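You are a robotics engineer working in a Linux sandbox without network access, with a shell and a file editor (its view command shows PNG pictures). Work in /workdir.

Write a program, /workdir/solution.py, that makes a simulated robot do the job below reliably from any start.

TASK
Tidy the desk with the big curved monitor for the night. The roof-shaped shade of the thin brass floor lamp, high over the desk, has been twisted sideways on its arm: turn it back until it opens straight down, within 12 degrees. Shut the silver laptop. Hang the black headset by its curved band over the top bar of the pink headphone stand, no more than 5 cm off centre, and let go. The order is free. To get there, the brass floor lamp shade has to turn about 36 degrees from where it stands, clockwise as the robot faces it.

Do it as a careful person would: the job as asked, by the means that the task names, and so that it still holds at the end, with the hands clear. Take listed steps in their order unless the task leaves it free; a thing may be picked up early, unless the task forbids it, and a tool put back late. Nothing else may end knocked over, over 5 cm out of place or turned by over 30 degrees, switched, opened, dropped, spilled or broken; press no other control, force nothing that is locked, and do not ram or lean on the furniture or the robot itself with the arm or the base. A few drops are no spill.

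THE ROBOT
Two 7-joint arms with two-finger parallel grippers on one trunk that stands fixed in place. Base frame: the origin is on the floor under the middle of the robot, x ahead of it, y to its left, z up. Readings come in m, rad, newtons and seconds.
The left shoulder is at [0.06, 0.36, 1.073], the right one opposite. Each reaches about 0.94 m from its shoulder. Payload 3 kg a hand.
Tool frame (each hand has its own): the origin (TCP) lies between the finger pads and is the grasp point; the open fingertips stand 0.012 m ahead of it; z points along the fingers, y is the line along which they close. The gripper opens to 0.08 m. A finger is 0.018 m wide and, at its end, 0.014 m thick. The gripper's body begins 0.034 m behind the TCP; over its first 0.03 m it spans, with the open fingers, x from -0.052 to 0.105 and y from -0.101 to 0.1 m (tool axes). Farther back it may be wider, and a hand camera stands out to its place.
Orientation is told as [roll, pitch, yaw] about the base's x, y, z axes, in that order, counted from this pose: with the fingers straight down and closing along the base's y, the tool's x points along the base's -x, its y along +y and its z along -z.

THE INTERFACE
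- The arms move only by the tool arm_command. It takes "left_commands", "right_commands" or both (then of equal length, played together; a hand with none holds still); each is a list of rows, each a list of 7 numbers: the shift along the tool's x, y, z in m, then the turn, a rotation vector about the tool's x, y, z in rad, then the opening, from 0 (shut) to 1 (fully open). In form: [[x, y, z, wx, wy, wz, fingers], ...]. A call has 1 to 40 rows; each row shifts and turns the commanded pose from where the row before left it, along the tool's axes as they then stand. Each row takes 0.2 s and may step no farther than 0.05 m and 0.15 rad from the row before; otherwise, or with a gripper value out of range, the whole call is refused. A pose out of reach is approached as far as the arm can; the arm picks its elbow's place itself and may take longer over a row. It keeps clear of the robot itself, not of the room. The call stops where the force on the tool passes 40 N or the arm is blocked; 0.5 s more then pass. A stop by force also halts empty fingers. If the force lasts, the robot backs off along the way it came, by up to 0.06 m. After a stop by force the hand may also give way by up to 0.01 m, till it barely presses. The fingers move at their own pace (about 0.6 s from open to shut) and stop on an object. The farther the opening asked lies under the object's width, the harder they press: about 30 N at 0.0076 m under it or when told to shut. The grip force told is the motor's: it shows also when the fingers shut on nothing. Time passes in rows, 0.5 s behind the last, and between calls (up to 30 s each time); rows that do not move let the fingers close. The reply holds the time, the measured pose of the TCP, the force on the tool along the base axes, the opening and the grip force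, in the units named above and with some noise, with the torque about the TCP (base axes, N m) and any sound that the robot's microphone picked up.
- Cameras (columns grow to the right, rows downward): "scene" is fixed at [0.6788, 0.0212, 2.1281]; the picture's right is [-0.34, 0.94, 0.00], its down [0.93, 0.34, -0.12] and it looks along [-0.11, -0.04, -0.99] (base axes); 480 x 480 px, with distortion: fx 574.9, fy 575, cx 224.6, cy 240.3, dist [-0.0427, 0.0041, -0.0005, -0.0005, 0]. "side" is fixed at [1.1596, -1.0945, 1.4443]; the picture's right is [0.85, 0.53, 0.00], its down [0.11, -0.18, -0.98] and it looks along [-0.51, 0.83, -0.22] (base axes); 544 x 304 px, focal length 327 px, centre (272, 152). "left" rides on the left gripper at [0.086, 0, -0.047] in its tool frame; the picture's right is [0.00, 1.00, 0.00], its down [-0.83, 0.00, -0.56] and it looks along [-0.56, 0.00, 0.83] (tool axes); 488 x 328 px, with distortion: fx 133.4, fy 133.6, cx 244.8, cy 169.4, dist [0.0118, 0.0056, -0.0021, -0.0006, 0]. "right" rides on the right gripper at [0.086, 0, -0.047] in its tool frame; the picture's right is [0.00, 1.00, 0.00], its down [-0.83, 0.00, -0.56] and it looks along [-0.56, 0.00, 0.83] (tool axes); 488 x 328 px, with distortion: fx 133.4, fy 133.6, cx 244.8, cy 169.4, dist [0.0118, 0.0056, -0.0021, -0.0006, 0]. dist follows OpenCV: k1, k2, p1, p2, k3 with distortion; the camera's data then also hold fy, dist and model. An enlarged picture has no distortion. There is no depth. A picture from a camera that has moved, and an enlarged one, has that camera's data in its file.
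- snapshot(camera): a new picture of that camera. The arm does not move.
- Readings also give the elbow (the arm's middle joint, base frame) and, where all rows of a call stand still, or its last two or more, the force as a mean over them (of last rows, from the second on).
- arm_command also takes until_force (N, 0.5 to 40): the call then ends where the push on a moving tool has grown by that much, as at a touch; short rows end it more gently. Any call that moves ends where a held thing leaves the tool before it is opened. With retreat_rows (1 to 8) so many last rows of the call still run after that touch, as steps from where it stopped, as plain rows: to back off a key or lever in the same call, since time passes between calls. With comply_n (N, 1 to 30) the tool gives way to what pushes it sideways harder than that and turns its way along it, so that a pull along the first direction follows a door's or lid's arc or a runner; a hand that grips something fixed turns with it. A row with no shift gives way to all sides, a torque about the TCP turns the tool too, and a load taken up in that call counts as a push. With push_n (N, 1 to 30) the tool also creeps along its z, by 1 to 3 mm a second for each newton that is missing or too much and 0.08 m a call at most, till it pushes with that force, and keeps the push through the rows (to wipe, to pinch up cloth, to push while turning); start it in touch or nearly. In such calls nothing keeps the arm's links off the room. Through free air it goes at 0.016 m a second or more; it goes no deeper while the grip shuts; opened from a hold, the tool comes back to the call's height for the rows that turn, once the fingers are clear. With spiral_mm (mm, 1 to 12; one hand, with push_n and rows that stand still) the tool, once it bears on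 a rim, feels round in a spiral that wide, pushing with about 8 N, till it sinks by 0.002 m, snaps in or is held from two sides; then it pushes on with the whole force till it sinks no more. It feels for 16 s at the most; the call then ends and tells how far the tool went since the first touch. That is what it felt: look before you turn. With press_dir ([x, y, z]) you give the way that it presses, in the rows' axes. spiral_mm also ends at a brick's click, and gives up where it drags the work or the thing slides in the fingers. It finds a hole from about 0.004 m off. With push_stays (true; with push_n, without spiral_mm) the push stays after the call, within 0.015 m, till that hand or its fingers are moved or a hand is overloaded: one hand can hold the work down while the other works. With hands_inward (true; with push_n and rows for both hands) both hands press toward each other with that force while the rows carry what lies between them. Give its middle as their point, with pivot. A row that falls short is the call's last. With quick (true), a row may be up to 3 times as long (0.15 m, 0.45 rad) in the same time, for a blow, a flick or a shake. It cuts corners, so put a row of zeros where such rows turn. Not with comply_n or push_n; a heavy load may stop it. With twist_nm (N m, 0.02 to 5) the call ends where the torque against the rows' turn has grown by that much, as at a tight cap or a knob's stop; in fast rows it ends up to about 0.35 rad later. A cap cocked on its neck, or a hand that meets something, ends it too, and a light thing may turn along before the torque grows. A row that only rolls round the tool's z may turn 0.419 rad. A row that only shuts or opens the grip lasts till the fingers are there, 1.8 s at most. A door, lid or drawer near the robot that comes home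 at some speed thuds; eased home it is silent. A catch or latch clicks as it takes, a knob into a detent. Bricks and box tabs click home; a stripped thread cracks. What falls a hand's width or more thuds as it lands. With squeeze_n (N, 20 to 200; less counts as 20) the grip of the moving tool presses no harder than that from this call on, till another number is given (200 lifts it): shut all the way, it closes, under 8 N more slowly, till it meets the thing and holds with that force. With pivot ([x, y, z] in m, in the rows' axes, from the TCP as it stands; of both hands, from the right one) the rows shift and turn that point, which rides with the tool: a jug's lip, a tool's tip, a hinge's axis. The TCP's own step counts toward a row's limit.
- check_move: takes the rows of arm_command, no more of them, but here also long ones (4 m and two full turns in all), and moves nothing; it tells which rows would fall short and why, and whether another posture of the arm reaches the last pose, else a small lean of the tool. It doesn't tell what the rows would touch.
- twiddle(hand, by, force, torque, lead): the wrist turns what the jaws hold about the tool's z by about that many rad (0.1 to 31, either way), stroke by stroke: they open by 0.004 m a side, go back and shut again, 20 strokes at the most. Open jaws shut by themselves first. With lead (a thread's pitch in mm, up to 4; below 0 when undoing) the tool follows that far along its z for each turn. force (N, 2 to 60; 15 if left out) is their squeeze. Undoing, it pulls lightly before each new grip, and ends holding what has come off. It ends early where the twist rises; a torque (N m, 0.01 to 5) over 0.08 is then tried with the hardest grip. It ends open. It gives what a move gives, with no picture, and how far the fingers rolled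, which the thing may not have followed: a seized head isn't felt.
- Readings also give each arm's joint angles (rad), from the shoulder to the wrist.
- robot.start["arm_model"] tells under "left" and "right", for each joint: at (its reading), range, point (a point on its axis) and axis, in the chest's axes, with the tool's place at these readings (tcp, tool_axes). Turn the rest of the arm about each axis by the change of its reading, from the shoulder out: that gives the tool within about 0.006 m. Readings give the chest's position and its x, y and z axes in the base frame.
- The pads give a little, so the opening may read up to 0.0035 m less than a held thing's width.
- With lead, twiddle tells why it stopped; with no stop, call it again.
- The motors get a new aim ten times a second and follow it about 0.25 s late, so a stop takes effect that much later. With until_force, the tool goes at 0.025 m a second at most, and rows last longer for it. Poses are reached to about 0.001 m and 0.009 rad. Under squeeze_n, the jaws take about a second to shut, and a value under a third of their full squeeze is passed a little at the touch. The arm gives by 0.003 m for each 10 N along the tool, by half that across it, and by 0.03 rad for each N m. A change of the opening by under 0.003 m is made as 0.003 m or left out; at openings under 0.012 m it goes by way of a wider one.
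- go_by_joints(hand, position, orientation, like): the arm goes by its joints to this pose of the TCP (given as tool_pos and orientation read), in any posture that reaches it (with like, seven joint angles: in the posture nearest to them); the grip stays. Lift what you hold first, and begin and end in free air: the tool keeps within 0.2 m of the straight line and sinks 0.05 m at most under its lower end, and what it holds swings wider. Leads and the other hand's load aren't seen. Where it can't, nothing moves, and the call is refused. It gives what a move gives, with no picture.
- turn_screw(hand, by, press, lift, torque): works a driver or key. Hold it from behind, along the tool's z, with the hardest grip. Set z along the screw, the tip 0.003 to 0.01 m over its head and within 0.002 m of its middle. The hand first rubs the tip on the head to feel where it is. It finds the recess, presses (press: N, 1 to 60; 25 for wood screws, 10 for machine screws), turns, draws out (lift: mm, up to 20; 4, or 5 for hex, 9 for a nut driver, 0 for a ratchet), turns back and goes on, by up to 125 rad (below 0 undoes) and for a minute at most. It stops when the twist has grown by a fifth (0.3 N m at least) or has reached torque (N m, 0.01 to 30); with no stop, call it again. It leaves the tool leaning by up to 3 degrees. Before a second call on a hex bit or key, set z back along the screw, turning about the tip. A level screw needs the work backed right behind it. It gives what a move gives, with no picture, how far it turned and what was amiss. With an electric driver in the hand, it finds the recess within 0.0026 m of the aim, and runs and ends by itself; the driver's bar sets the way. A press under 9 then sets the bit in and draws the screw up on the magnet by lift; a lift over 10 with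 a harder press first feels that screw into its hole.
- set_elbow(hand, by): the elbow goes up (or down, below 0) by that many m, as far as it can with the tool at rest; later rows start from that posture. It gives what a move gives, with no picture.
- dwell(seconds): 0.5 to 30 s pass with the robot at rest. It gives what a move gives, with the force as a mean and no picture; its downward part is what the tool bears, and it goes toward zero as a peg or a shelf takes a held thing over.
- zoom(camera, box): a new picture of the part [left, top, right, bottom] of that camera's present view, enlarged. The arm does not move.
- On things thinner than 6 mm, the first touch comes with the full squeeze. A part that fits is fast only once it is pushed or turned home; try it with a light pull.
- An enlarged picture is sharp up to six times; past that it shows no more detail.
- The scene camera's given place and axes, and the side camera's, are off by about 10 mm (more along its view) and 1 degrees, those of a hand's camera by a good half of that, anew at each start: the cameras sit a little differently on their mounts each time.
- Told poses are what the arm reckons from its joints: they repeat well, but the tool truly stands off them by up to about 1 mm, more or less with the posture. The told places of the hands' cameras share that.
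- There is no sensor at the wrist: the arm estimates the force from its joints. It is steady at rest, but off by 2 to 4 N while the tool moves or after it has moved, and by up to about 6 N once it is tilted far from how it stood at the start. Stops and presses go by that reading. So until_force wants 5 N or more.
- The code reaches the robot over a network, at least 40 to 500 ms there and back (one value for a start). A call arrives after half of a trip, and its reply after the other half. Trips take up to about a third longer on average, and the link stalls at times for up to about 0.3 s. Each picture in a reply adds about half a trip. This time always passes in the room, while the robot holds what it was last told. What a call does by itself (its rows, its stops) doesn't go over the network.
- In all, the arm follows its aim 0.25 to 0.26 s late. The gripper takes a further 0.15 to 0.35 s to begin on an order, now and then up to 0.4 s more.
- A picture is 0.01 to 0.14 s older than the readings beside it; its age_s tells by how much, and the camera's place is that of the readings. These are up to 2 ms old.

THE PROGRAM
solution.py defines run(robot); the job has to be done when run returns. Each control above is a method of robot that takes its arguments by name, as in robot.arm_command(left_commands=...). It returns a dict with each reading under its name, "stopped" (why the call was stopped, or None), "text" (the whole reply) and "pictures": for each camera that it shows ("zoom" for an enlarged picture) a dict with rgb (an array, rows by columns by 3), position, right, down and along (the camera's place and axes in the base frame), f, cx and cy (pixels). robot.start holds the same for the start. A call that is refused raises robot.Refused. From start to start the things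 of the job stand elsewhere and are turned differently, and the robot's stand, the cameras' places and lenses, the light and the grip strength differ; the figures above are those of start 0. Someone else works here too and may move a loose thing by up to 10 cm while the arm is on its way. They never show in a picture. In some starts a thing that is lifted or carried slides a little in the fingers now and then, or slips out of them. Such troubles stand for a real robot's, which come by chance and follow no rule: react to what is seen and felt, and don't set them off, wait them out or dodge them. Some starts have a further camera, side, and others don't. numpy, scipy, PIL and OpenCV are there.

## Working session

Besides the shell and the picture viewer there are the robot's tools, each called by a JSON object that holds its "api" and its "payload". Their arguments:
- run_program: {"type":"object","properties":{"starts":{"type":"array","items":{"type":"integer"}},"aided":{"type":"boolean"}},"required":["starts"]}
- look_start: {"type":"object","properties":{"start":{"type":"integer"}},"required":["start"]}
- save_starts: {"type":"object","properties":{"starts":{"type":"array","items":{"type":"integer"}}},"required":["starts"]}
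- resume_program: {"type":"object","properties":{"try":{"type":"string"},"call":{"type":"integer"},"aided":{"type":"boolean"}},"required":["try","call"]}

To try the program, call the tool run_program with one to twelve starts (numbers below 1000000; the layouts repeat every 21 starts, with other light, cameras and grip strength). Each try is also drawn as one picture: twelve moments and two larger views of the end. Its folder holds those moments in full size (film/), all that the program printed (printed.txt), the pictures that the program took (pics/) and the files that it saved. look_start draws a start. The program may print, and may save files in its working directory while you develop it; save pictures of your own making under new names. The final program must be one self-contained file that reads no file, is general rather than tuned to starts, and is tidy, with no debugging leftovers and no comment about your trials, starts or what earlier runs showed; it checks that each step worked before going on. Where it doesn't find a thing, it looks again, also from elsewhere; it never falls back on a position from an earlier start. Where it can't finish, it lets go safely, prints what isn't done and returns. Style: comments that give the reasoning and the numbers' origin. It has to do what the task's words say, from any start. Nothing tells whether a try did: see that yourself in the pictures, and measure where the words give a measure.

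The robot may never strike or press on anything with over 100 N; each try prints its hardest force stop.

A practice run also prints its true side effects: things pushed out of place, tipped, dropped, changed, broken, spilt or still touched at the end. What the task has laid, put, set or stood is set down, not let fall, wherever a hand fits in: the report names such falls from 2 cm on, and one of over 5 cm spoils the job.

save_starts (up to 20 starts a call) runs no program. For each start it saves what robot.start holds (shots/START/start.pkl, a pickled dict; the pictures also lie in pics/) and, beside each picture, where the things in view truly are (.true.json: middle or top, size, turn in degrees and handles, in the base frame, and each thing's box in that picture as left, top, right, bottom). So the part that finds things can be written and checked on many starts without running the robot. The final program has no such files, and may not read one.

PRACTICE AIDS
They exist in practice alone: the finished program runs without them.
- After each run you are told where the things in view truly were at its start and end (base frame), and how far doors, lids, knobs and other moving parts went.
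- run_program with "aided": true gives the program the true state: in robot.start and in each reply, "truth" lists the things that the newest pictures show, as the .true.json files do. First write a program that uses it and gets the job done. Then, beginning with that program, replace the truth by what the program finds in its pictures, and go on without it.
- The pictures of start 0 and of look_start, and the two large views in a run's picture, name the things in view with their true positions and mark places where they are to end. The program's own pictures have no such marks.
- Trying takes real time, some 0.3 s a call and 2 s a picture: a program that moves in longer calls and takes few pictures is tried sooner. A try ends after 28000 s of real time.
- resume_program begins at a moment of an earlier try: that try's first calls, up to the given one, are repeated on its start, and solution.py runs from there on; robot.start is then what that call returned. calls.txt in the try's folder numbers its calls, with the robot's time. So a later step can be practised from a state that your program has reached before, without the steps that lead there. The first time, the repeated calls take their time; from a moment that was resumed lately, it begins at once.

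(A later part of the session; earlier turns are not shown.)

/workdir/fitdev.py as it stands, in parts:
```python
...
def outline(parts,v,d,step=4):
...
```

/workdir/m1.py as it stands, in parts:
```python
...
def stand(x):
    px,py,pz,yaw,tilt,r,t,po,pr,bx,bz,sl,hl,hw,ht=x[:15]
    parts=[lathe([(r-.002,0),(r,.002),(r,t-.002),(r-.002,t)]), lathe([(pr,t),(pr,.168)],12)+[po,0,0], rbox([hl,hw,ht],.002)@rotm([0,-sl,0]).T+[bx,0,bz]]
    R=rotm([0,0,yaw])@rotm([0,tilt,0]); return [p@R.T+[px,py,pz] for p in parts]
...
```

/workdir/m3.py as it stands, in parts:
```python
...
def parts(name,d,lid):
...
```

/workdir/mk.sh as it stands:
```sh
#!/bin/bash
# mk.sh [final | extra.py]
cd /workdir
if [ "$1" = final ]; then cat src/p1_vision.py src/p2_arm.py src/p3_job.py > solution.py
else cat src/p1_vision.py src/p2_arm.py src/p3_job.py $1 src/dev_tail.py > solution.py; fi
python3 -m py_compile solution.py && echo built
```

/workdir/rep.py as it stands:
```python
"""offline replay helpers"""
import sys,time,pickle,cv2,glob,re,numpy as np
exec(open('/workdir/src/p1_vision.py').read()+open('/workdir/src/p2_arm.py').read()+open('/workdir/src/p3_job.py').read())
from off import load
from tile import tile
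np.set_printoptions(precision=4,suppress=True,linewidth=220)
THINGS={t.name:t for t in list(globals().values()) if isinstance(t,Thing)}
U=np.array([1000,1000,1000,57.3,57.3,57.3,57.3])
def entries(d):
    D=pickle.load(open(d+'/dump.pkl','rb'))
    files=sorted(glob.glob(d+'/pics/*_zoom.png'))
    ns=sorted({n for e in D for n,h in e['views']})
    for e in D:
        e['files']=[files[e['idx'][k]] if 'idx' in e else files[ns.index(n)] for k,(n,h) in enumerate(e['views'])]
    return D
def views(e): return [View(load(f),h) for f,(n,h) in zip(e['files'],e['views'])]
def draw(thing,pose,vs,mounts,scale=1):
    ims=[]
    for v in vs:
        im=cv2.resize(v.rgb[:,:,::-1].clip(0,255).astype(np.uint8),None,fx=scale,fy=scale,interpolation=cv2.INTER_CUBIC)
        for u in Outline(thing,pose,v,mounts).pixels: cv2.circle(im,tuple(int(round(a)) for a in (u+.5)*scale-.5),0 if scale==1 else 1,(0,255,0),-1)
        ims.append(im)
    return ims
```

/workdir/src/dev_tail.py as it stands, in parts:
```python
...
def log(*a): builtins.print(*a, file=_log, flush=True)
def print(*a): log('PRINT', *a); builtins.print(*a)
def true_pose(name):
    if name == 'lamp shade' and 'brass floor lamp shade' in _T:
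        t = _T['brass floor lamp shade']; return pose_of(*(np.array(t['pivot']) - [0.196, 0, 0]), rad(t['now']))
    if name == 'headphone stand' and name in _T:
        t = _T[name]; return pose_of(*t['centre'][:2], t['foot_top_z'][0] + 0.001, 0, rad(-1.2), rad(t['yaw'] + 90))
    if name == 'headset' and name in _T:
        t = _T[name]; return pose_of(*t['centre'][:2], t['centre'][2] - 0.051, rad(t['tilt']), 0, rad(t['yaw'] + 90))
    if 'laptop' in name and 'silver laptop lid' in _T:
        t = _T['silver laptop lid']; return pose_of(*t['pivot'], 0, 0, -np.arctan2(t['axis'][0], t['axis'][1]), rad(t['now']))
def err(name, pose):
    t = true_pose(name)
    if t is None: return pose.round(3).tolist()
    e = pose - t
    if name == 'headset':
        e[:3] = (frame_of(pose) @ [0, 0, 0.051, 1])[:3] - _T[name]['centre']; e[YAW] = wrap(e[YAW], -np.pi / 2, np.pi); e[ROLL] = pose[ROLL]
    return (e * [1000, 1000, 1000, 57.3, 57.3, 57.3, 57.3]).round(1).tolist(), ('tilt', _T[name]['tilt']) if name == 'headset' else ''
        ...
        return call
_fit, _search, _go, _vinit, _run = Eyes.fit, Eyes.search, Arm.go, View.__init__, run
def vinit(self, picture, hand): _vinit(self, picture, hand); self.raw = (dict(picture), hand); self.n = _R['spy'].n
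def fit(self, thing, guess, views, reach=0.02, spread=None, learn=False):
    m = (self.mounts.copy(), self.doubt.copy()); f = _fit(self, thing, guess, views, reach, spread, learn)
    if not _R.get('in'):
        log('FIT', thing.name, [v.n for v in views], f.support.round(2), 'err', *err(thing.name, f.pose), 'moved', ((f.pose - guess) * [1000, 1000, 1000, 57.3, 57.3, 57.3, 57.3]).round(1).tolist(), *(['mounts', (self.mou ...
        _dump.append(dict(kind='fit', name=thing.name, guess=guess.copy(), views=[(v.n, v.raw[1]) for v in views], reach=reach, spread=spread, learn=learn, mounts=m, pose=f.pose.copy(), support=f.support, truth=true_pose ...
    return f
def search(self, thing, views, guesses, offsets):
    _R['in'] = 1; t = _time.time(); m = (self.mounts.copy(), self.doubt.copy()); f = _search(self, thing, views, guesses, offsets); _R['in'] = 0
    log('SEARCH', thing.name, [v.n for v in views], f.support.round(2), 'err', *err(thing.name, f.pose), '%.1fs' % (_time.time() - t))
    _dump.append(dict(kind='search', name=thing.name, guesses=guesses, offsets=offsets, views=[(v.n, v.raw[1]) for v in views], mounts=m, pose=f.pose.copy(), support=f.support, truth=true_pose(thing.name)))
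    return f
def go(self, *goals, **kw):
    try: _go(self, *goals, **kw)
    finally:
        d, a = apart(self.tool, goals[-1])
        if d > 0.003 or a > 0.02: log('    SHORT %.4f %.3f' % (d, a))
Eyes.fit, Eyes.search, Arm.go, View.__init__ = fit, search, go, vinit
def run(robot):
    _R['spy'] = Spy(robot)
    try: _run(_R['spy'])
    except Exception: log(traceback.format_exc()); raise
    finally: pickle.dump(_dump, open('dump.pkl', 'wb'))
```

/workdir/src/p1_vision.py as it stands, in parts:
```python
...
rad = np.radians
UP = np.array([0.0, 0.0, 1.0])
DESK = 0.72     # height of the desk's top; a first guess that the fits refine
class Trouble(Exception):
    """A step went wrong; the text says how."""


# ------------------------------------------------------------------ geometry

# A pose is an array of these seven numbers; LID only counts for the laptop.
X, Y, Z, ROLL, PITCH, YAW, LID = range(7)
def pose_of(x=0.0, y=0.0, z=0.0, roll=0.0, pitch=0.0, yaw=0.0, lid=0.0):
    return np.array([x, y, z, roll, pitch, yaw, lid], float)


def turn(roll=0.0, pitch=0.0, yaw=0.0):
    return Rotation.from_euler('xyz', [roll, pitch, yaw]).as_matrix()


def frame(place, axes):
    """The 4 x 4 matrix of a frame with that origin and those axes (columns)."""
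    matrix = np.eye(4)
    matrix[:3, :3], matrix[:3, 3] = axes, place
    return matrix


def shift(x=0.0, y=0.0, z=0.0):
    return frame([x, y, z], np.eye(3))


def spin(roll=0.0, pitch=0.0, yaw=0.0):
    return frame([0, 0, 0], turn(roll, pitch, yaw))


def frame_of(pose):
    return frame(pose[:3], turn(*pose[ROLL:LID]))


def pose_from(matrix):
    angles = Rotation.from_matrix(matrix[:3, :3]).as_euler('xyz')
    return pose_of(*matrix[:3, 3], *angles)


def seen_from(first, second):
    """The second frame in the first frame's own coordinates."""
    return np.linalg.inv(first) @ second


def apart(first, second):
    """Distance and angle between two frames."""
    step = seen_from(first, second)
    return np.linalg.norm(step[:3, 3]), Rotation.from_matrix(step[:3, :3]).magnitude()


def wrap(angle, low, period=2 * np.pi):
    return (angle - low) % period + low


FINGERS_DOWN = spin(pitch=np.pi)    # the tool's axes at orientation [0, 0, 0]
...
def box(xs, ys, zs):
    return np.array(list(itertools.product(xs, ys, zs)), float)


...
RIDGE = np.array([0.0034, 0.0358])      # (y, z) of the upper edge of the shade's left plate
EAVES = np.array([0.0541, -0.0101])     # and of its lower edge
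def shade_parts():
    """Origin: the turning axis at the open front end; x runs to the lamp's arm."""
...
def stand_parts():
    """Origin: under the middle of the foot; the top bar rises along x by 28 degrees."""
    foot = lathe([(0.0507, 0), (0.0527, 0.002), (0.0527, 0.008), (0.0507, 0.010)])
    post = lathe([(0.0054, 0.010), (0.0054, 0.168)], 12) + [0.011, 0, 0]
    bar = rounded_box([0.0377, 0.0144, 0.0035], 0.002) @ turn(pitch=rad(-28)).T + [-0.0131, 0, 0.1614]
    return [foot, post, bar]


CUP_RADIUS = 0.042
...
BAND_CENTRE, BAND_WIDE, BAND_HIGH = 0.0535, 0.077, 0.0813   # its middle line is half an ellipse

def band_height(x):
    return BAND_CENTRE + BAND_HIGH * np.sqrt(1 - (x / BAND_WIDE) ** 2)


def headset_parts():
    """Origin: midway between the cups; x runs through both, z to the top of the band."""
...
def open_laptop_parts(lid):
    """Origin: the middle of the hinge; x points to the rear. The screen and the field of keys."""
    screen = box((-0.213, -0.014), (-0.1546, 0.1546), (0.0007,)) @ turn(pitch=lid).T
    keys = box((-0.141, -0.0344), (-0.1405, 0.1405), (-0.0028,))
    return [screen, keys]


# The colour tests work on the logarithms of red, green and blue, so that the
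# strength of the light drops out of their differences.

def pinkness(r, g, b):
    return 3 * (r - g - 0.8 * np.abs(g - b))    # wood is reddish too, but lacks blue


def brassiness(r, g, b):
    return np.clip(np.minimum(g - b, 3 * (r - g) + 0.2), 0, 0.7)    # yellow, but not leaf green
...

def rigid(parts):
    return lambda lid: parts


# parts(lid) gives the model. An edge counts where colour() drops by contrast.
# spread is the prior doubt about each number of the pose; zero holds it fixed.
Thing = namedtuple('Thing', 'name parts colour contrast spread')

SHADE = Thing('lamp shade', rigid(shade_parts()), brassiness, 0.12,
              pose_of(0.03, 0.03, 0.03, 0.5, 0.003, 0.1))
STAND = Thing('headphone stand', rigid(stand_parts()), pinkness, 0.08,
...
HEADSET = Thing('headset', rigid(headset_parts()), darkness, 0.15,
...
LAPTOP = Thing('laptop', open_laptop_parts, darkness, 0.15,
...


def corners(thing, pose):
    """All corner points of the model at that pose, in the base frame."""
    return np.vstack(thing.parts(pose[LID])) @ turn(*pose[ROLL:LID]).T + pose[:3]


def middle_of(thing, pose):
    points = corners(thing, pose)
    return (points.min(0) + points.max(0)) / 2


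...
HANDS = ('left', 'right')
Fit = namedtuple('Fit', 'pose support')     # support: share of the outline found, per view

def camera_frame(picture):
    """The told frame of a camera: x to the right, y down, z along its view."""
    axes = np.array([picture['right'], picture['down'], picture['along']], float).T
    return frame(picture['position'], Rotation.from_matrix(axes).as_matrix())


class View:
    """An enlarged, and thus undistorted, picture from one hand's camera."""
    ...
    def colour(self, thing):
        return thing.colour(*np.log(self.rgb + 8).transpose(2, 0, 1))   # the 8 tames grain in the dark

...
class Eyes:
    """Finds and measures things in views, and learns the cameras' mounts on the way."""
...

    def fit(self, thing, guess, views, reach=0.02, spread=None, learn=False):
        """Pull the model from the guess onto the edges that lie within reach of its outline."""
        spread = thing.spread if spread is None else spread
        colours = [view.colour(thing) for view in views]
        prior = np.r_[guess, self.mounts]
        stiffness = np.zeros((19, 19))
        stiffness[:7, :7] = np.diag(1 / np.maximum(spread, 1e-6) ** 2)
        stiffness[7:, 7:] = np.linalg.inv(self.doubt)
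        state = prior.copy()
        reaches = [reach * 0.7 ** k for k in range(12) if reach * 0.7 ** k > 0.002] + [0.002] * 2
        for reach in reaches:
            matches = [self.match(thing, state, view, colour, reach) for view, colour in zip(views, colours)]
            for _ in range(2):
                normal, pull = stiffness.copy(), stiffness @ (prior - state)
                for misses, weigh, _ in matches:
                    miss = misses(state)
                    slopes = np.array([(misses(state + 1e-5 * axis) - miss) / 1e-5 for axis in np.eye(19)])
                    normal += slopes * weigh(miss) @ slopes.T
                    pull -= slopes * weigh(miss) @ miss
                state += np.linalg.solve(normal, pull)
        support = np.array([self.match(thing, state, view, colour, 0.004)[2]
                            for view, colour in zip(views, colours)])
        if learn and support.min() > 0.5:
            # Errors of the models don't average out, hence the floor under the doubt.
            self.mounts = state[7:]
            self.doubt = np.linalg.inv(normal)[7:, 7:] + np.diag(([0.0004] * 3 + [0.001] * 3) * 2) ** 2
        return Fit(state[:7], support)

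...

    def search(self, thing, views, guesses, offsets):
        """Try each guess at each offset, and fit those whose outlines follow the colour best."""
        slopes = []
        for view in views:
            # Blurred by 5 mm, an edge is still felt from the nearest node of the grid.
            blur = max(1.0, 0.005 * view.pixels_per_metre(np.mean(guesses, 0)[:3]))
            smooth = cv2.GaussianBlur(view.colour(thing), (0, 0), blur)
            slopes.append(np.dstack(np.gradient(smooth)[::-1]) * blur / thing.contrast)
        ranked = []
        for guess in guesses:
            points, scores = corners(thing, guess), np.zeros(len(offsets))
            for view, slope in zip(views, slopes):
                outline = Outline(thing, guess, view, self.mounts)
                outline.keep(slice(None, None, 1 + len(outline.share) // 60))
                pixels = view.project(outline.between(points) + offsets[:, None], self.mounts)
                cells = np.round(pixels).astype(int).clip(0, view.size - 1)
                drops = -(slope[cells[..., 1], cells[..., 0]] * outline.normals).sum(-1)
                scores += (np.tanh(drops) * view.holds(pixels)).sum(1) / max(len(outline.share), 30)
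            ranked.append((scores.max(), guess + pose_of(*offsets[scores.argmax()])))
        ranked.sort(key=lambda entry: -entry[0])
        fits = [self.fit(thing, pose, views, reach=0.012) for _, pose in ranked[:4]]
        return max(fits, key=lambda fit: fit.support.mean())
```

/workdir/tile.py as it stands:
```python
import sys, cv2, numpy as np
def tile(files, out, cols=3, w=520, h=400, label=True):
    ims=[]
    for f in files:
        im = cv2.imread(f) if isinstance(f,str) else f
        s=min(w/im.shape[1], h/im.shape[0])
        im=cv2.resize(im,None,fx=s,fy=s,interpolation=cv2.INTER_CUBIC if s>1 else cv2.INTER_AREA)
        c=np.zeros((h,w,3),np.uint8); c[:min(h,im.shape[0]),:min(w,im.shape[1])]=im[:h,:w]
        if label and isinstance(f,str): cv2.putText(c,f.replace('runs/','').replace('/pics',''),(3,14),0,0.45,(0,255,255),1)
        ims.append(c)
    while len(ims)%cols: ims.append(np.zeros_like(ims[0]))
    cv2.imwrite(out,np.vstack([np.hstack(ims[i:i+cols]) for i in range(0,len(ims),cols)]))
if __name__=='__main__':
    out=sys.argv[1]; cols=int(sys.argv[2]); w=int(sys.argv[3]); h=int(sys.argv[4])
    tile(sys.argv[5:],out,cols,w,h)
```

```bash
cd /workdir && cp -r src src_v1 && python3 - <<'EOF'
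s=open('src/p1_vision.py').read()
def rep(a,b):
    global s
    assert s.count(a)==1,(a,s.count(a)); s=s.replace(a,b)
rep('''    return [foot, post, bar]
''','''    return [part @ turn(pitch=rad(-1.4)).T for part in (foot, post, bar)]   # it leans a little
''')
rep('''def band_height(x):
    return BAND_CENTRE + BAND_HIGH * np.sqrt(1 - (x / BAND_WIDE) ** 2)
''','''def band_point(x):
    """The point of the band's middle line that lies x beside its top."""
    return np.array([x, 0, BAND_CENTRE + BAND_HIGH * np.sqrt(1 - (x / BAND_WIDE) ** 2)])
''')
rep('''    return [screen, keys]

''','''    return [screen, keys]


COVER_HEIGHT = 0.006    # the lid's outside lies that far from the hinge's axis


def cover_parts(lid):
    """The same laptop once its screen is hidden: the outside of its lid."""
    return [box((-0.2225, -0.001), (-0.1613, 0.1613), (COVER_HEIGHT,)) @ turn(pitch=lid).T]

''')
rep('''def rigid(parts):''','''def silveriness(r, g, b):
    return b - r + 0.5 * g  # bluer and lighter than the wood


def rigid(parts):''')
a=s.index('# parts(lid) gives the model.'); b=s.index('def corners(')
s=s[:a]+'''# parts(lid) gives the model. An edge counts where colour() drops by contrast.
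# grain is the step of the search grid. spread is the prior doubt about each
# number of the pose: small for what the desk fixes, such as the height.
Thing = namedtuple('Thing', 'name parts colour contrast grain spread')

SHADE = Thing('lamp shade', rigid(shade_parts()), brassiness, 0.12, 0.016,
              pose_of(0.03, 0.03, 0.03, 0.5, 0.003, 0.1))
STAND = Thing('headphone stand', rigid(stand_parts()), pinkness, 0.08, 0.008,
              pose_of(0.03, 0.03, 0.001, 0.005, 0.005, 0.3))
HEADSET = Thing('headset', rigid(headset_parts()), darkness, 0.15, 0.008,
                pose_of(0.03, 0.03, 0.001, 0.1, 0.005, 0.3))
LOOSE_HEADSET = HEADSET._replace(spread=pose_of(0.02, 0.02, 0.01, 0.2, 0.1, 0.2))   # held, hung or fallen
LAPTOP = Thing('laptop', open_laptop_parts, darkness, 0.15, 0.016,
               pose_of(0.03, 0.03, 0.001, 0, 0, 0.2, 0.3))
COVER = LAPTOP._replace(parts=cover_parts, colour=silveriness, contrast=0.1)


'''+s[b:]
rep('''    def fit(self, thing, guess, views, reach=0.02, spread=None, learn=False):
        """Pull the model from the guess onto the edges that lie within reach of its outline."""
        spread = thing.spread if spread is None else spread
''','''    def fit(self, thing, guess, views, reach=0.02, learn=False):
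        """Pull the model from the guess onto the edges that lie within reach of its outline."""
''')
rep("np.maximum(spread, 1e-6)","np.maximum(thing.spread, 1e-6)")
rep("return Fit(state[:7], support)","return Fit(thing, state[:7], support)")
rep("Fit = namedtuple('Fit', 'pose support')     # support: share of the outline found, per view","Fit = namedtuple('Fit', 'thing pose support')   # support: share of the outline found, per view")
rep('''    def search(self, thing, views, guesses, offsets):''','''    def search(self, thing, guesses, views, offsets=np.zeros((1, 3))):''')
rep('''            # Blurred by 5 mm, an edge is still felt from the nearest node of the grid.
            blur = max(1.0, 0.005 * view''','''            # So blurred, an edge is still felt from the nearest node of the grid.
            blur = max(1.0, 0.6 * thing.grain * view''')
rep("fits = [self.fit(thing, pose, views, reach=0.012) for","fits = [self.fit(thing, pose, views, 1.5 * thing.grain) for")
open('src/p1_vision.py','w').write(s)
EOF
cat > src/p2_arm.py <<'EOF'


# ---------------------------------------------------------------------- arms

FULL_GAP = 0.08


def tool_frame(x, y, z, pitch=0.0, yaw=0.0):
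    """A tool pose, its angles counted from fingers straight down."""
    return shift(x, y, z) @ spin(pitch=pitch, yaw=yaw) @ FINGERS_DOWN


class Arm:
    """One arm with its gripper and camera, moved by frames of the tool."""

    def __init__(self, robot, hand):
        self.robot, self.hand = robot, hand
        self.reply = robot.start
        self.opening = min(FULL_GAP, self.gap)  # the gap that the following rows ask for
        self.lens = robot.start['pictures'][hand]
        self.camera = seen_from(self.tool, camera_frame(self.lens))

    @property
    def tool(self):
        return (frame(self.reply[self.hand + '_tool_pos'], turn(*self.reply[self.hand + '_orientation']))
                @ FINGERS_DOWN)

    @property
    def gap(self):
        return self.reply[self.hand + '_finger_gap']

    def play(self, rows, **options):
        """Play rows, 40 a call; tells why they were stopped, if they were."""
        rows = [[*map(float, row), float(self.opening / FULL_GAP)] for row in rows]
        for first in range(0, len(rows), 40):
            try:
                self.reply = self.robot.arm_command(**{self.hand + '_commands': rows[first:first + 40]},
                                                    **options)
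            except self.robot.Refused as refusal:
                raise Trouble(f'a move was refused: {refusal}') from refusal
            if self.reply['stopped']:
                return self.reply['stopped']
        return None

    def move(self, *goals, step=0.04, **options):
        """Head straight from goal to goal, by one step a row; tells why it was stopped, if it was."""
        rows, here = [], self.tool
        for goal in goals:
            way = seen_from(here, goal)
            rotation = Rotation.from_matrix(way[:3, :3]).as_rotvec()
            length, angle = apart(here, goal)
            # A row may turn 0.15 rad; slow moves turn slowly too.
            count = int(np.ceil(max(length / step, angle / min(0.14, 4 * step), 1)))
            rows += [[*Rotation.from_rotvec(-k * rotation / count).apply(way[:3, 3] / count),
                      *rotation / count] for k in range(count)]
            here = goal
        return self.play(rows, **options)

    def go(self, *goals, exact=True, **options):
        """Move through the goals. A stop is trouble; if exact, so is an end out of reach."""
        stopped = self.move(*goals, **options)
        if exact and not stopped and apart(self.tool, goals[-1])[0] > 0.003:
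            # Rows count from the commanded pose, which a push leaves ahead of the real one.
            stopped = self.move(goals[-1], **options)
        if stopped:
            raise Trouble(f'the {self.hand} hand was stopped: {stopped}')
        distance, angle = apart(self.tool, goals[-1])
        if exact and (distance > 0.008 or angle > 0.06):
            raise Trouble(f'the {self.hand} hand fell {distance:.3f} m and {angle:.2f} rad short')

    def grip(self, opening, **options):
        self.opening = opening
        self.play([[0] * 6], **options)

    def let_go(self, back=0.11):
        """Open by 8 mm a side and draw back along the fingers, which frees them from any hold."""
        self.grip(min(FULL_GAP, self.gap + 0.016))
        self.move(self.tool @ shift(z=-back), step=0.02)

    def viewpoint(self, target, yaw, tilt, distance):
        """The tool pose whose camera sees target from that distance, heading and tilt off vertical."""
        # The camera looks 34 degrees past the fingers. Aimed 10 degrees beyond
        # the target, it keeps the target clear of the fingers in the picture.
        axes = tool_frame(0, 0, 0, rad(24) - tilt, yaw)[:3, :3]
        sight = turn(pitch=-tilt, yaw=yaw) @ -UP
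        return frame(target - distance * sight - axes @ self.camera[:3, 3], axes)

    def look(self, points, margin=0.0):
        """A view of the points, with a margin round them, from where the hand is."""
        points = (points[:, None] + margin * np.vstack([np.eye(3), -np.eye(3)])).reshape(-1, 3)
        camera = self.tool @ self.camera
        local = (points - camera[:3, 3]) @ camera[:3, :3]
        pixels = self.lens['f'] * local[:, :2] / np.maximum(local[:, 2:], 0.01)
        pixels = (pixels + [self.lens['cx'], self.lens['cy']]).clip(0, self.lens['rgb'].shape[1::-1])
        if np.ptp(pixels, axis=0).min() < 8:
            raise Trouble(f'the {self.hand} camera has no view of the place')
        part = [int(edge) for edge in (*pixels.min(0), *pixels.max(0))]
        try:
            return View(self.robot.zoom(camera=self.hand, box=part)['pictures']['zoom'], self.hand)
        except self.robot.Refused as refusal:
            raise Trouble(f'a picture was refused: {refusal}') from refusal


# ------------------------------------------------------------ finding things

def grid(*axes):
    return np.array(list(itertools.product(*axes)), float)


def steps(low, high, step):
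    return np.arange(low, high + step / 2, step)


# Places of the left and the right hand from which to look for things: at the desk's
# front edge, above all that stands on it and short of the lamp. They rest at the first.
LOOKOUTS = [((0.30, 0.22, 1.35), (0.30, -0.42, 1.35)),
            ((0.30, 0.02, 1.20), (0.32, -0.32, 1.20)),
            ((0.32, 0.42, 1.20), (0.28, -0.10, 1.30))]
# What the arms can reach on and over the desk.
DESK_SPACE = box((0.20, 0.95), (-0.55, 0.55), (DESK, DESK + 0.2))
LAMP_SPACE = box((0.45, 0.95), (-0.35, 0.35), (1.15, 1.45))
# Support from which a fit is worth a closer look, counts as the thing, and ends a search.
LIKELY, FOUND, CERTAIN = 0.3, 0.5, 0.75


class Rig:
    """Both arms with their cameras: finds things and measures them."""

    def __init__(self, robot):
        self.left, self.right = Arm(robot, 'left'), Arm(robot, 'right')
        self.eyes = Eyes()
        self.overhead = LAMP_SPACE  # the box that the wrists keep out of: the shade's, once seen

    def rest(self):
        for arm, place in zip((self.left, self.right), LOOKOUTS[0]):
            arm.opening = FULL_GAP
            if np.max(apart(arm.tool, tool_frame(*place))) > 0.02:
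                arm.go(tool_frame(*place), exact=False)

    def sightings(self, kinds, space):
        """Rough fits from one pair of lookouts after another; kinds are (thing, attitudes) to try."""
        aloft = space is LAMP_SPACE
        axes = 3 if aloft else 2
        # Tiles of 0.2 m are small enough for one outline to serve all over them.
        tiles = grid(*[steps(low + 0.08, high, 0.2) for low, high in zip(space.min(0), space.max(0))][:axes])
        for lookouts in LOOKOUTS:
            self.rest()
            for arm, place in zip((self.left, self.right), lookouts):
                arm.go(tool_frame(*place, pitch=rad(-45 if aloft else 0)), exact=False)
            views = [arm.look(space) for arm in (self.left, self.right)]
            self.rest()
            fits = []
            for thing, attitudes in kinds:
                span = steps(-0.1, 0.1, thing.grain)
                guesses = [attitude + pose_of(*tile) for attitude in attitudes for tile in tiles]
                fits.append(self.eyes.search(thing, guesses, views, grid(span, span, span if aloft else [0])))
                if fits[-1].support.mean() > CERTAIN:
                    break
            best = max(fits, key=lambda fit: fit.support.mean())
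            if best.support.mean() > LIKELY:
                yield best

    def locate(self, kinds, space, arm, sights):
        """Search for a thing with both cameras, then measure it from close by with one."""
        for rough in self.sightings(kinds, space):
            try:
                return self.measure(rough.thing, rough.pose, arm, sights)
            except NotSeen:
                continue
        raise NotSeen(f'the {kinds[0][0].name} was not found')

    def face(self, arm, target, heading, tilt, distance):
        """Go to a viewpoint (degrees), leaning back as far as it takes to clear the lamp."""
        for lean in range(tilt, tilt + 41, 4):
            tool = arm.viewpoint(target, rad(heading), rad(lean), distance)
            # Hand and wrist reach 0.28 m behind the TCP and 0.11 m round that line.
            spine = tool[:3, 3] - np.outer(steps(0.04, 0.24, 0.05), tool[:3, 2])
            nearest = spine.clip(self.overhead.min(0), self.overhead.max(0))
            if np.linalg.norm(spine - nearest, axis=1).min() > 0.14:
                return arm.go(tool, exact=False)
        raise NotSeen('the lamp is in the way of a closer look')

    def measure(self, thing, pose, arm, sights):
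        """The pose of a thing from views on several sides; sights are (heading, tilt, distance)."""
        views = []
        for sight in sights:
            self.face(arm, middle_of(thing, pose), *sight)
            views.append(arm.look(corners(thing, pose), margin=0.025))
        fit = self.eyes.fit(thing, pose, views, learn=True)
        if fit.support.mean() < FOUND:
            raise NotSeen(f'the {thing.name} is not where it was taken to be')
        return fit.pose

    def confirm(self, thing, guesses, arms):
        """Look again from where the hands are, since things get moved, or slide in the fingers."""
        views = [arm.look(np.vstack([corners(thing, guess) for guess in guesses]), margin=0.02)
                 for arm in arms]
        fit = self.eyes.search(thing, guesses, views)
        if fit.support.mean() < FOUND:
            raise NotSeen(f'the {thing.name} is no longer where it was')
        return fit.pose
EOF
python3 - <<'EOF'
s=open('/workdir/src/p1_vision.py').read()
s=s.replace('''    """A step went wrong; the text says how."""
''','''    """A step went wrong; the text says how."""


class NotSeen(Trouble):
    """The pictures don't show a thing where it was expected."""
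''')
open('/workdir/src/p1_vision.py','w').write(s)
EOF
cat > src/p3_job.py <<'EOF'


# ------------------------------------------------------------------ the lamp

class LampJob:
    """Turns the shade level with the left hand."""

    KINDS = [(SHADE, [pose_of(roll=rad(roll)) for roll in (-36, 0, 36)])]
    SIGHTS = [(-35, 70, 0.36), (12, 70, 0.36), (-8, 95, 0.34)]
    LEVEL = rad(5)  # well inside the 12 degrees asked for; the fit is good to 1

    def __init__(self, rig):
        self.rig, self.arm = rig, rig.left

    def spot(self):
        """A rough look is enough to keep the wrists off the shade while they work under it."""
        for rough in self.rig.sightings(self.KINDS, LAMP_SPACE):
            if rough.support.mean() > FOUND:
                self.rig.overhead = corners(SHADE, rough.pose)
                return

    def do(self):
        shade = self.rig.locate(self.KINDS, LAMP_SPACE, self.arm, self.SIGHTS)
        if abs(shade[ROLL]) > self.LEVEL:
            self.twist(shade)
            shade[ROLL] = 0
            shade = self.rig.measure(SHADE, shade, self.arm, self.SIGHTS[::-1])
        if abs(shade[ROLL]) > self.LEVEL:
            raise Trouble(f'the shade is {np.degrees(shade[ROLL]):.0f} degrees off')

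    def twist(self, shade):
        """Pinch the front end of the left plate, far from bulb and switch, and roll about the axis."""
        arm = self.arm
        slope = (RIDGE - EAVES) / np.linalg.norm(RIDGE - EAVES)
        pinch = EAVES + 0.022 * slope   # low enough for the inner finger to clear the other plate

        def hold(roll, depth):
            pose = pose_of(*shade[:3], roll, shade[PITCH], shade[YAW])
            return (frame_of(pose) @ shift(depth, *pinch) @ spin(roll=np.arctan2(-slope[0], slope[1]))
                    @ tool_frame(0, 0, 0, pitch=rad(-90)))

        arm.opening = 0.04
        arm.go(hold(shade[ROLL], -0.09))
        try:
            arm.go(hold(shade[ROLL], 0.012), step=0.015, until_force=12)
            arm.grip(0)
            if not 0.0005 < arm.gap < 0.005:    # the sheet reads 0.002
                raise Trouble('the fingers missed the shade')
            # Whether it followed is for the pictures to say.
            arm.move(*[hold(roll, 0.012) for roll in np.linspace(shade[ROLL], 0, 13)[1:]])
        finally:
            arm.let_go()
            arm.opening = FULL_GAP


# --------------------------------------------------------------- the headset

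def rolled(headset, roll):
    """The headset's pose once it has rolled on its cups to that lean."""
    travel = turn(yaw=headset[YAW]) @ [0, CUP_RADIUS * (headset[ROLL] - roll), 0]
    return pose_of(*headset[:3] + travel, roll, headset[PITCH], headset[YAW])


def pinch_frame(headset, along):
    """Fingers straight down, closing across the band at that distance from its top."""
    here, onward = ((frame_of(headset) @ [*band_point(x), 1])[:3] for x in (along, along + 0.001))
    # The pads reach 0.01 m either way; 2 mm deep leaves more room for a slide.
    return tool_frame(*here - 0.002 * UP, yaw=np.arctan2(*(onward - here)[1::-1]))


class HeadsetJob:
    """Hangs the headset with the left hand, while the right camera watches from the side."""

    STANDING = DESK + CUP_RADIUS
    STAND_KINDS = [(STAND, [pose_of(z=DESK + 0.001, yaw=rad(yaw)) for yaw in range(-180, 180, 45)])]
    STAND_SIGHTS = [(35, 35, 0.36), (0, 24, 0.36), (-70, 35, 0.34)]
    SIGHTS = [(0, 14, 0.38), (-70, 22, 0.38)]
    # The bar slopes, so the band only stays on it lengthwise, borne by both its ends. That
    # puts the headset's origin here in the stand's frame, the cups 0.014 m over the desk.
    HUNG = np.array([0.0095, 0.0, 0.056])
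    PINCH = 0.028   # so far from the band's top, the fingers pass the bar's high end by 9 mm
    # Stations on the way there (x, distance beside the stand, z): where the headset, 0.092 m
    # in radius, has room to turn; just short of the bar; and over it, clear of both its ends.
    ROUTE = [(-0.03, 0.14, 0.072), (0.006, 0.04, 0.072), (0.006, 0.0, 0.072)]
    CAGE = 0.022    # at this gap the band is free to roll and slide, but cannot fall over

    def __init__(self, rig):
        self.rig, self.arm, self.watcher = rig, rig.left, rig.right
        self.stand = None
        self.held = None    # the headset's frame in the tool's
        self.hung = None    # its pose when last seen on the stand
        # Something beside a lying band may bar the fingers, so each try takes another spot.
        self.spots = itertools.cycle((0.0, -0.035, 0.035))

    # ---- the whole step

    def do(self):
        if self.hung is not None and self.still_hangs():
            return
        self.stand = self.rig.locate(self.STAND_KINDS, DESK_SPACE, self.arm, self.STAND_SIGHTS)
        headset = self.find_headset()
        if not self.hangs(headset):
            try:
                self.pick(headset)
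                self.carry()
                headset = self.hook_on()
            except Trouble:
                self.give_up_hold()
                raise
            headset = self.rig.measure(LOOSE_HEADSET, headset, self.arm, self.SIGHTS)
            if not self.hangs(headset):
                raise Trouble('the headset did not stay on the bar')
        self.hung = headset

    def still_hangs(self):
        headset, self.hung = self.hung, None
        try:
            self.stand = self.rig.measure(STAND, self.stand, self.arm, self.STAND_SIGHTS[::2])
            return self.hangs(self.rig.measure(LOOSE_HEADSET, headset, self.arm, self.SIGHTS))
        except NotSeen:
            return False

    def hangs(self, headset):
        """The band's top is over the bar (0.029 m wide), and the cups are off the desk."""
        there = seen_from(frame_of(self.stand), frame_of(headset))
        top = there @ [*band_point(0), 1]
        return abs(top[0]) < 0.03 and abs(top[1]) < 0.014 and there[2, 3] > self.HUNG[2] - 0.007

    def find_headset(self):
        upright = [pose_of(z=self.STANDING, yaw=rad(yaw)) for yaw in range(0, 180, 12)]
        # Fallen, it lies at 104 degrees, with the band's top on the desk, or leans on something.
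        others = [pose_of(z=self.STANDING, roll=rad(roll), yaw=rad(yaw))
                  for roll in (25, 50, 75, 102) for yaw in range(0, 360, 15)]
        others.append(pose_of(z=self.stand[Z] + self.HUNG[2], yaw=self.stand[YAW]))
        headset = self.rig.locate([(HEADSET, upright), (LOOSE_HEADSET, upright + others)],
                                  DESK_SPACE, self.arm, self.SIGHTS)
        # It looks the same half a turn on. Take the way round that suits the wrist's range.
        if wrap(headset[YAW], rad(-135)) > rad(45):
            headset = pose_from(frame_of(headset) @ spin(yaw=np.pi))
        return headset

    # ---- what is in the hand

    @property
    def headset(self):
        return pose_from(self.arm.tool @ self.held)

    def tool_for(self, headset_frame):
        return headset_frame @ np.linalg.inv(self.held)

    def holding(self):
        return self.arm.opening == 0 and 0.012 < self.arm.gap < 0.02    # the band reads 0.016

    def close_on(self, headset, **options):
        self.held = seen_from(self.arm.tool, frame_of(headset))
        self.arm.grip(0, **options)
        if not self.holding():
            raise Trouble('the fingers missed the band')

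    def check_hold(self, arms, rolls=(0,)):
        """See how the headset now sits in the fingers; tells how far it has moved in them."""
        if not self.holding():
            raise Trouble('the headset slipped out of the fingers')
        # It swings about the pads' centre, or rolls about the band.
        guesses = [pose_from(self.arm.tool @ spin(roll, rad(swing)) @ self.held)
                   for roll in rolls for swing in range(-18, 19, 6)]
        before = self.held
        self.held = seen_from(self.arm.tool, frame_of(self.rig.confirm(LOOSE_HEADSET, guesses, arms)))
        return apart(before, self.held)[0]

    def well_held(self):
        distance, angle = apart(np.linalg.inv(self.held), pinch_frame(pose_of(), self.PINCH))
        return distance < 0.007 and angle < rad(12)

    # ---- picking it up

    def pick(self, headset):
        arm = self.arm
        fallen = abs(headset[ROLL]) > rad(35)
        along = next(self.spots) if fallen else self.PINCH
        arm.opening = 0.036
        # Look on the way down, last with the fingertips 0.01 m over a standing band.
        for height, step in ((DESK + 0.25, 0.04), (DESK + 0.208, 0.015)):
            above = pinch_frame(headset, along)
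            above[2, 3] = height
            arm.go(above, step=step)
            headset = self.rig.confirm(HEADSET, [headset], [arm])
        pinch = pinch_frame(headset, along)
        # Over a lying band, this ends with the fingertips on the desk.
        if arm.move(shift(z=arm.tool[2, 3] - pinch[2, 3]) @ pinch, pinch, step=0.004, until_force=8):
            arm.move(shift(z=0.001) @ arm.tool)
        self.close_on(headset, squeeze_n=20 if fallen else 200)
        if fallen:
            self.raise_band(headset)
        else:
            self.check_hold([arm])
        if not self.well_held():
            self.regrip()

    def raise_band(self, headset):
        """Lift a fallen band: it rolls between lightly shut pads, and the cups come under it."""
        place = 0.4 * self.arm.tool[:2, 3] + 0.6 * headset[:2]  # stay over the ground that it covers
        self.arm.go(frame([*place, DESK + 0.185], self.arm.tool[:3, :3]), step=0.01)
        self.check_hold([self.arm], np.linspace(0, headset[ROLL], 13))

    def set_down(self):
        """Lower both cups onto the desk and loosen the fingers; tells the headset's pose."""
        level = self.headset
        level[Z], level[PITCH] = max(level[Z], self.STANDING), 0
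        self.arm.go(self.tool_for(frame_of(level)), step=0.01)
        level[Z] = self.STANDING - 0.005
        self.arm.move(self.tool_for(frame_of(level)), step=0.002, until_force=6)
        self.arm.grip(self.CAGE)
        return self.headset

    def regrip(self):
        """Stand the headset up within the loosened fingers, and take it anew at the right spot."""
        headset = self.rig.confirm(LOOSE_HEADSET, [self.set_down()], [self.arm])
        for _ in range(4):
            along = (np.linalg.inv(frame_of(headset)) @ self.arm.tool)[0, 3].clip(-0.05, 0.05)
            if abs(headset[ROLL]) < rad(4) and abs(along - self.PINCH) < 0.003:
                break
            # Follow the arc of its lean, and then the arch of its band.
            way = [pinch_frame(rolled(headset, roll), along) for roll in np.linspace(headset[ROLL], 0, 5)]
            headset = rolled(headset, 0)
            way += [pinch_frame(headset, x) for x in np.linspace(along, self.PINCH, 4)[1:]]
            self.arm.go(*way, step=0.008)
            guesses = [rolled(headset, rad(roll)) for roll in (-10, 0, 10)]
            headset = self.rig.confirm(LOOSE_HEADSET, guesses, [self.arm])
        self.arm.go(pinch_frame(headset, self.PINCH), step=0.008)
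        self.close_on(headset, squeeze_n=200)
        self.check_hold([self.arm])
        if not self.well_held():
            raise Trouble('the band sits badly in the fingers')

    def give_up_hold(self):
        """Set a held headset down clear of the stand, and take the hand away."""
        if self.holding():
            try:
                self.step_aside()
                self.set_down()
            except Trouble as trouble:
                print('While setting the headset down:', trouble)
        self.arm.let_go(back=max(0.0, DESK + 0.25 - self.arm.tool[2, 3]))

    # ---- taking it to the stand

    def at_stand(self, x, y, z):
        """The tool pose that holds the headset upright at that place in the stand's frame."""
        return self.tool_for(frame_of(pose_of(*self.stand[:3], yaw=self.stand[YAW])) @ shift(x, y, z))

    def step_aside(self):
        """Take the headset sideways out of the stand's way, if need be; tells its side."""
        _, y, z = turn(yaw=self.stand[YAW]).T @ (self.headset[:3] - self.stand[:3])
        _, room, height = self.ROUTE[0]
        side = 1 if y > 0.02 else -1    # from over the bar, go to where the desk is free
        if abs(y) < room - 0.005:
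            # Near the stand the cups have to clear its foot, and the band its bar.
            raised = shift(z=max(0.0, height - z) if abs(y) < 0.1 else 0.0) @ self.arm.tool
            self.arm.go(raised, shift(*turn(yaw=self.stand[YAW]) @ [0, side * room - y, 0]) @ raised, step=0.01)
        return side

    def lift(self):
        # Should it slip now, it topples the way it leans: away from the desk's front edge.
        headset = self.headset
        leaning = self.tool_for(frame_of(rolled(headset, rad(10) * np.sin(headset[YAW]))))
        self.arm.go(leaning, shift(z=0.016) @ leaning, step=0.01)

    def carry(self):
        """From station to station, going on only when headset and stand are where they should be."""
        arms = [self.arm, self.watcher]
        self.lift()
        self.check_hold([self.arm])
        side, station = self.step_aside(), 0
        for _ in range(15):
            x, beside, z = self.ROUTE[station]
            self.arm.go(self.at_stand(x, side * beside, z), step=0.02)
            if station == 0:
                self.rig.face(self.watcher, self.stand[:3] + [0, -0.07, 0.11], 72, 60, 0.48)
            slide = self.check_hold(arms)
            if station < len(self.ROUTE) - 1 and self.check_stand(arms) > 0.005:
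                side, station = self.step_aside(), 0
            elif station == 0 and not self.well_held():
                self.regrip()
                self.lift()
            elif slide < 0.004:
                station += 1
                if station == len(self.ROUTE):
                    return
        raise Trouble('the headset keeps sliding in the fingers')

    def check_stand(self, arms):
        """See where the stand now is; tells how far it has been moved."""
        before = self.stand
        try:
            self.stand = self.rig.confirm(STAND, [before], arms)
        except NotSeen:
            views = [arm.look(corners(STAND, before), margin=0.13) for arm in arms]
            span = steps(-0.12, 0.12, STAND.grain)
            guesses = [before + pose_of(yaw=rad(yaw)) for yaw in range(-180, 180, 30)]
            rough = self.rig.eyes.search(STAND, guesses, views, grid(span, span, [0]))
            self.stand = self.rig.confirm(STAND, [rough.pose], arms)
        return np.linalg.norm(self.stand[:3] - before[:3])

    def hook_on(self):
        """Lower the band until the bar bears it, and let go; tells where the headset is."""
        self.arm.go(self.at_stand(*self.HUNG + 0.008 * UP), step=0.005)
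        self.arm.move(self.at_stand(*self.HUNG - 0.006 * UP), step=0.002, until_force=6)
        headset = self.headset
        self.arm.grip(self.CAGE)    # it settles between the fingers before they leave
        self.arm.grip(0.05)
        self.arm.go(shift(z=0.07) @ self.arm.tool, step=0.02)
        self.watcher.go(tool_frame(*LOOKOUTS[0][1]), exact=False)
        return headset


# ---------------------------------------------------------------- the laptop

class LaptopJob:
    """Shuts the laptop with the right hand."""

    KINDS = [(thing, [pose_of(z=DESK + 0.016, yaw=rad(yaw), lid=rad(lid))
                      for yaw in range(-72, 73, 8) for lid in lids])
             for thing, lids in ((LAPTOP, (80, 92, 104, 116, 128)), (COVER, (0, 20, 40)))]
    SIGHTS = [(-50, 42, 0.42), (-15, 50, 0.46), (25, 32, 0.46)]
    COVER_SIGHTS = [(40, 30, 0.42), (-20, 35, 0.42)]
    # Pushed from behind, an upright lid would shove the laptop over the desk. From
    # this angle on, the push goes mostly into the desk.
    TIPPED = rad(52)
    SHUT = rad(1.5)     # the fit gives the angle to half a degree

    def __init__(self, rig):
        self.rig, self.arm = rig, rig.right
        self.laptop = None  # kept between tries, as a half shut lid is hard to find from afar

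    def do(self):
        if self.laptop is None or self.laptop[LID] > self.TIPPED + rad(18):
            self.laptop = self.rig.locate(self.KINDS, DESK_SPACE, self.arm, self.SIGHTS)
        if self.laptop[LID] > self.TIPPED + rad(18):
            self.tip_lid()
        laptop, self.laptop = self.laptop, None
        if laptop[LID] > self.SHUT:
            self.press_lid(laptop)
        self.laptop = self.rig.measure(COVER, laptop, self.arm, self.COVER_SIGHTS)
        if self.laptop[LID] > self.SHUT:
            raise Trouble(f'the lid is still {np.degrees(self.laptop[LID]):.0f} degrees open')

    def lid_angle(self, laptop):
        """The angle at which the fingertips stand over the hinge."""
        x, _, z, _ = np.linalg.inv(frame_of(laptop)) @ self.arm.tool @ [0, 0, 0.012, 1]
        return np.arctan2(z, -x)

    def tip_lid(self):
        """Take the lid by the middle of its top edge and swing it forward."""
        arm, laptop = self.arm, self.laptop

        def on_lid(lid, radius, lead):
            # The pads give enough for the hand to lead the lid, which spares the arm's reach.
            return (frame_of(laptop) @ spin(pitch=lid) @ shift(-radius, 0, COVER_HEIGHT / 2)
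                    @ spin(pitch=-lead - np.pi / 2) @ tool_frame(0, 0, 0, yaw=rad(90)))

        arm.opening = 0.04
        above = on_lid(laptop[LID], 0.26, rad(14))      # the lid is 0.222 m long
        arm.go(shift(-0.06, 0, 0.06) @ above, above)
        try:
            laptop = self.laptop = self.rig.confirm(LAPTOP, [laptop], [arm])
            arm.go(on_lid(laptop[LID], 0.212, rad(8)), step=0.015, until_force=12)
            arm.grip(0)
            if not 0.003 < arm.gap < 0.012:     # the lid reads 0.007
                raise Trouble('the fingers missed the lid')
            # Bearing down along the lid keeps the laptop from sliding or rearing up.
            arm.play([[0] * 6] * 3, push_n=20)
            arm.move(*[on_lid(lid, 0.212, rad(8) * (lid / self.TIPPED - 1))
                       for lid in np.linspace(laptop[LID], self.TIPPED, 53)[1:]], push_n=20)
            laptop[LID] = self.lid_angle(laptop)
        finally:
            arm.let_go(back=0.05)
        if laptop[LID] > self.TIPPED + rad(18):
            raise Trouble('the lid did not come along')

    def press_lid(self, laptop):
        """Push the lid home from above with the shut fingertips."""
        arm, start = self.arm, laptop[LID]

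        def on_cover(lid, gap=0.0):
            # The fingers are 0.012 m long and about as thick; they touch 0.02 to 0.03 m from the edge.
            tip = frame_of(laptop) @ spin(pitch=lid) @ [-0.19 - 0.016 * lid, 0, COVER_HEIGHT + gap, 1]
            return tool_frame(*tip[:3] + 0.012 * (turn(yaw=laptop[YAW])[:, 0] * np.sin(lid) + UP),
                              yaw=laptop[YAW] + np.pi / 2)

        arm.opening = 0
        arm.go(shift(z=0.04) @ on_cover(start, 0.03), on_cover(start, 0.015))
        try:
            if start > rad(5):
                arm.go(*[on_cover(lid) for lid in np.linspace(start, rad(4), 17)], exact=False)
            # At 5 mm a second it comes home without a thud; the touch ends the move.
            arm.move(on_cover(0, -0.012), step=0.001, until_force=18)
            laptop[LID] = max(0.0, self.lid_angle(laptop) - COVER_HEIGHT / 0.19)
        finally:
            arm.move(shift(z=0.12) @ arm.tool)
            arm.opening = FULL_GAP


# ------------------------------------------------------------------- the job

TRIES = 5


def attempt(name, step, rig):
    """Do a step and rest the arms. Each try begins by looking, so it takes things as they are."""
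    for _ in range(TRIES):
        try:
            step()
            rig.rest()
            return True
        except Trouble as trouble:
            print(f'{name}: {trouble}')
    return False


def run(robot):
    rig = Rig(robot)
    lamp, headset, laptop = LampJob(rig), HeadsetJob(rig), LaptopJob(rig)
    attempt('Looking for the lamp', lamp.spot, rig)
    # The headset stands where the hand that shuts the laptop needs room, so it goes first.
    # The lamp goes last, when the things on the desk have shown how the cameras sit.
    jobs = {'Hanging the headset': headset, 'Shutting the laptop': laptop, 'Levelling the shade': lamp}
    undone = [name for name, job in jobs.items() if not attempt(name, job.do, rig)]
    if headset.hung is not None and not attempt('Checking the headset', headset.do, rig):
        undone.append('Hanging the headset')
    attempt('Resting the arms', rig.rest, rig)
    print('Not done: ' + '; '.join(undone) if undone else 'Done.')
EOF
python3 - <<'EOF'
s=open('/workdir/src/dev_tail.py').read()
a=s.index('_fit, _search, _go'); b=s.index('def run(robot):')
s=s[:a]+'''_fit, _search, _go, _vinit, _run = Eyes.fit, Eyes.search, Arm.go, View.__init__, run
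def tname(thing): return [k for k, v in globals().items() if v is thing and k.isupper()][0]
def vinit(self, picture, hand): _vinit(self, picture, hand); self.hand = hand; self.n = _R['spy'].n
_U = [1000, 1000, 1000, 57.3, 57.3, 57.3, 57.3]
def fit(self, thing, guess, views, reach=0.02, learn=False):
    m = (self.mounts.copy(), self.doubt.copy()); f = _fit(self, thing, guess, views, reach, learn)
    if not _R.get('in'):
        log('FIT', tname(thing), [v.n for v in views], f.support.round(2), 'err', *err(thing.name, f.pose), 'moved', ((f.pose - guess) * _U).round(1).tolist(), *(['mounts', (self.mounts * 1000).round(1).tolist()] if learn else []))
        _dump.append(dict(kind='fit', name=thing.name, T=tname(thing), guess=guess.copy(), views=[(v.n, v.hand) for v in views], reach=reach, learn=learn, mounts=m, pose=f.pose.copy(), support=f.support, truth=true_pose(thing.name)))
    return f
def search(self, thing, guesses, views, offsets=np.zeros((1, 3))):
    _R['in'] = 1; t = _time.process_time(); m = (self.mounts.copy(), self.doubt.copy()); f = _search(self, thing, guesses, views, offsets); _R['in'] = 0
    log('SEARCH' if len(offsets) > 1 else 'CONFIRM', tname(thing), [v.n for v in views], f.support.round(2), 'err', *err(thing.name, f.pose), 'pose', (f.pose * _U).round(1).tolist(), '%.1fs' % (_time.process_time() - t))
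    _dump.append(dict(kind='search' if len(offsets) > 1 else 'confirm', name=thing.name, T=tname(thing), guesses=guesses, offsets=offsets, views=[(v.n, v.hand) for v in views], mounts=m, pose=f.pose.copy(), support=f.support, truth=true_pose(thing.name)))
    return f
def go(self, *goals, **kw):
    try: _go(self, *goals, **kw)
    finally:
        d, a = apart(self.tool, goals[-1])
        if d > 0.003 or a > 0.02: log('    SHORT %.4f %.3f' % (d, a))
Eyes.fit, Eyes.search, Arm.go, View.__init__ = fit, search, go, vinit
'''+s[b:]
s=s.replace("t['foot_top_z'][0] + 0.001, 0, rad(-1.2), rad(t['yaw'] + 90))","t['foot_top_z'][0] + 0.001, 0, 0, rad(t['yaw'] + 90)) + pose_of(0.0024)")
open('/workdir/src/dev_tail.py','w').write(s)
s=open('/workdir/rep.py').read()
s=s.replace("THINGS={t.name:t for t in list(globals().values()) if isinstance(t,Thing)}","THINGS={'lamp shade':SHADE,'headphone stand':STAND,'headset':HEADSET,'laptop':LAPTOP}")
open('/workdir/rep.py','w').write(s)
EOF
./mk.sh
```

```text
built
```

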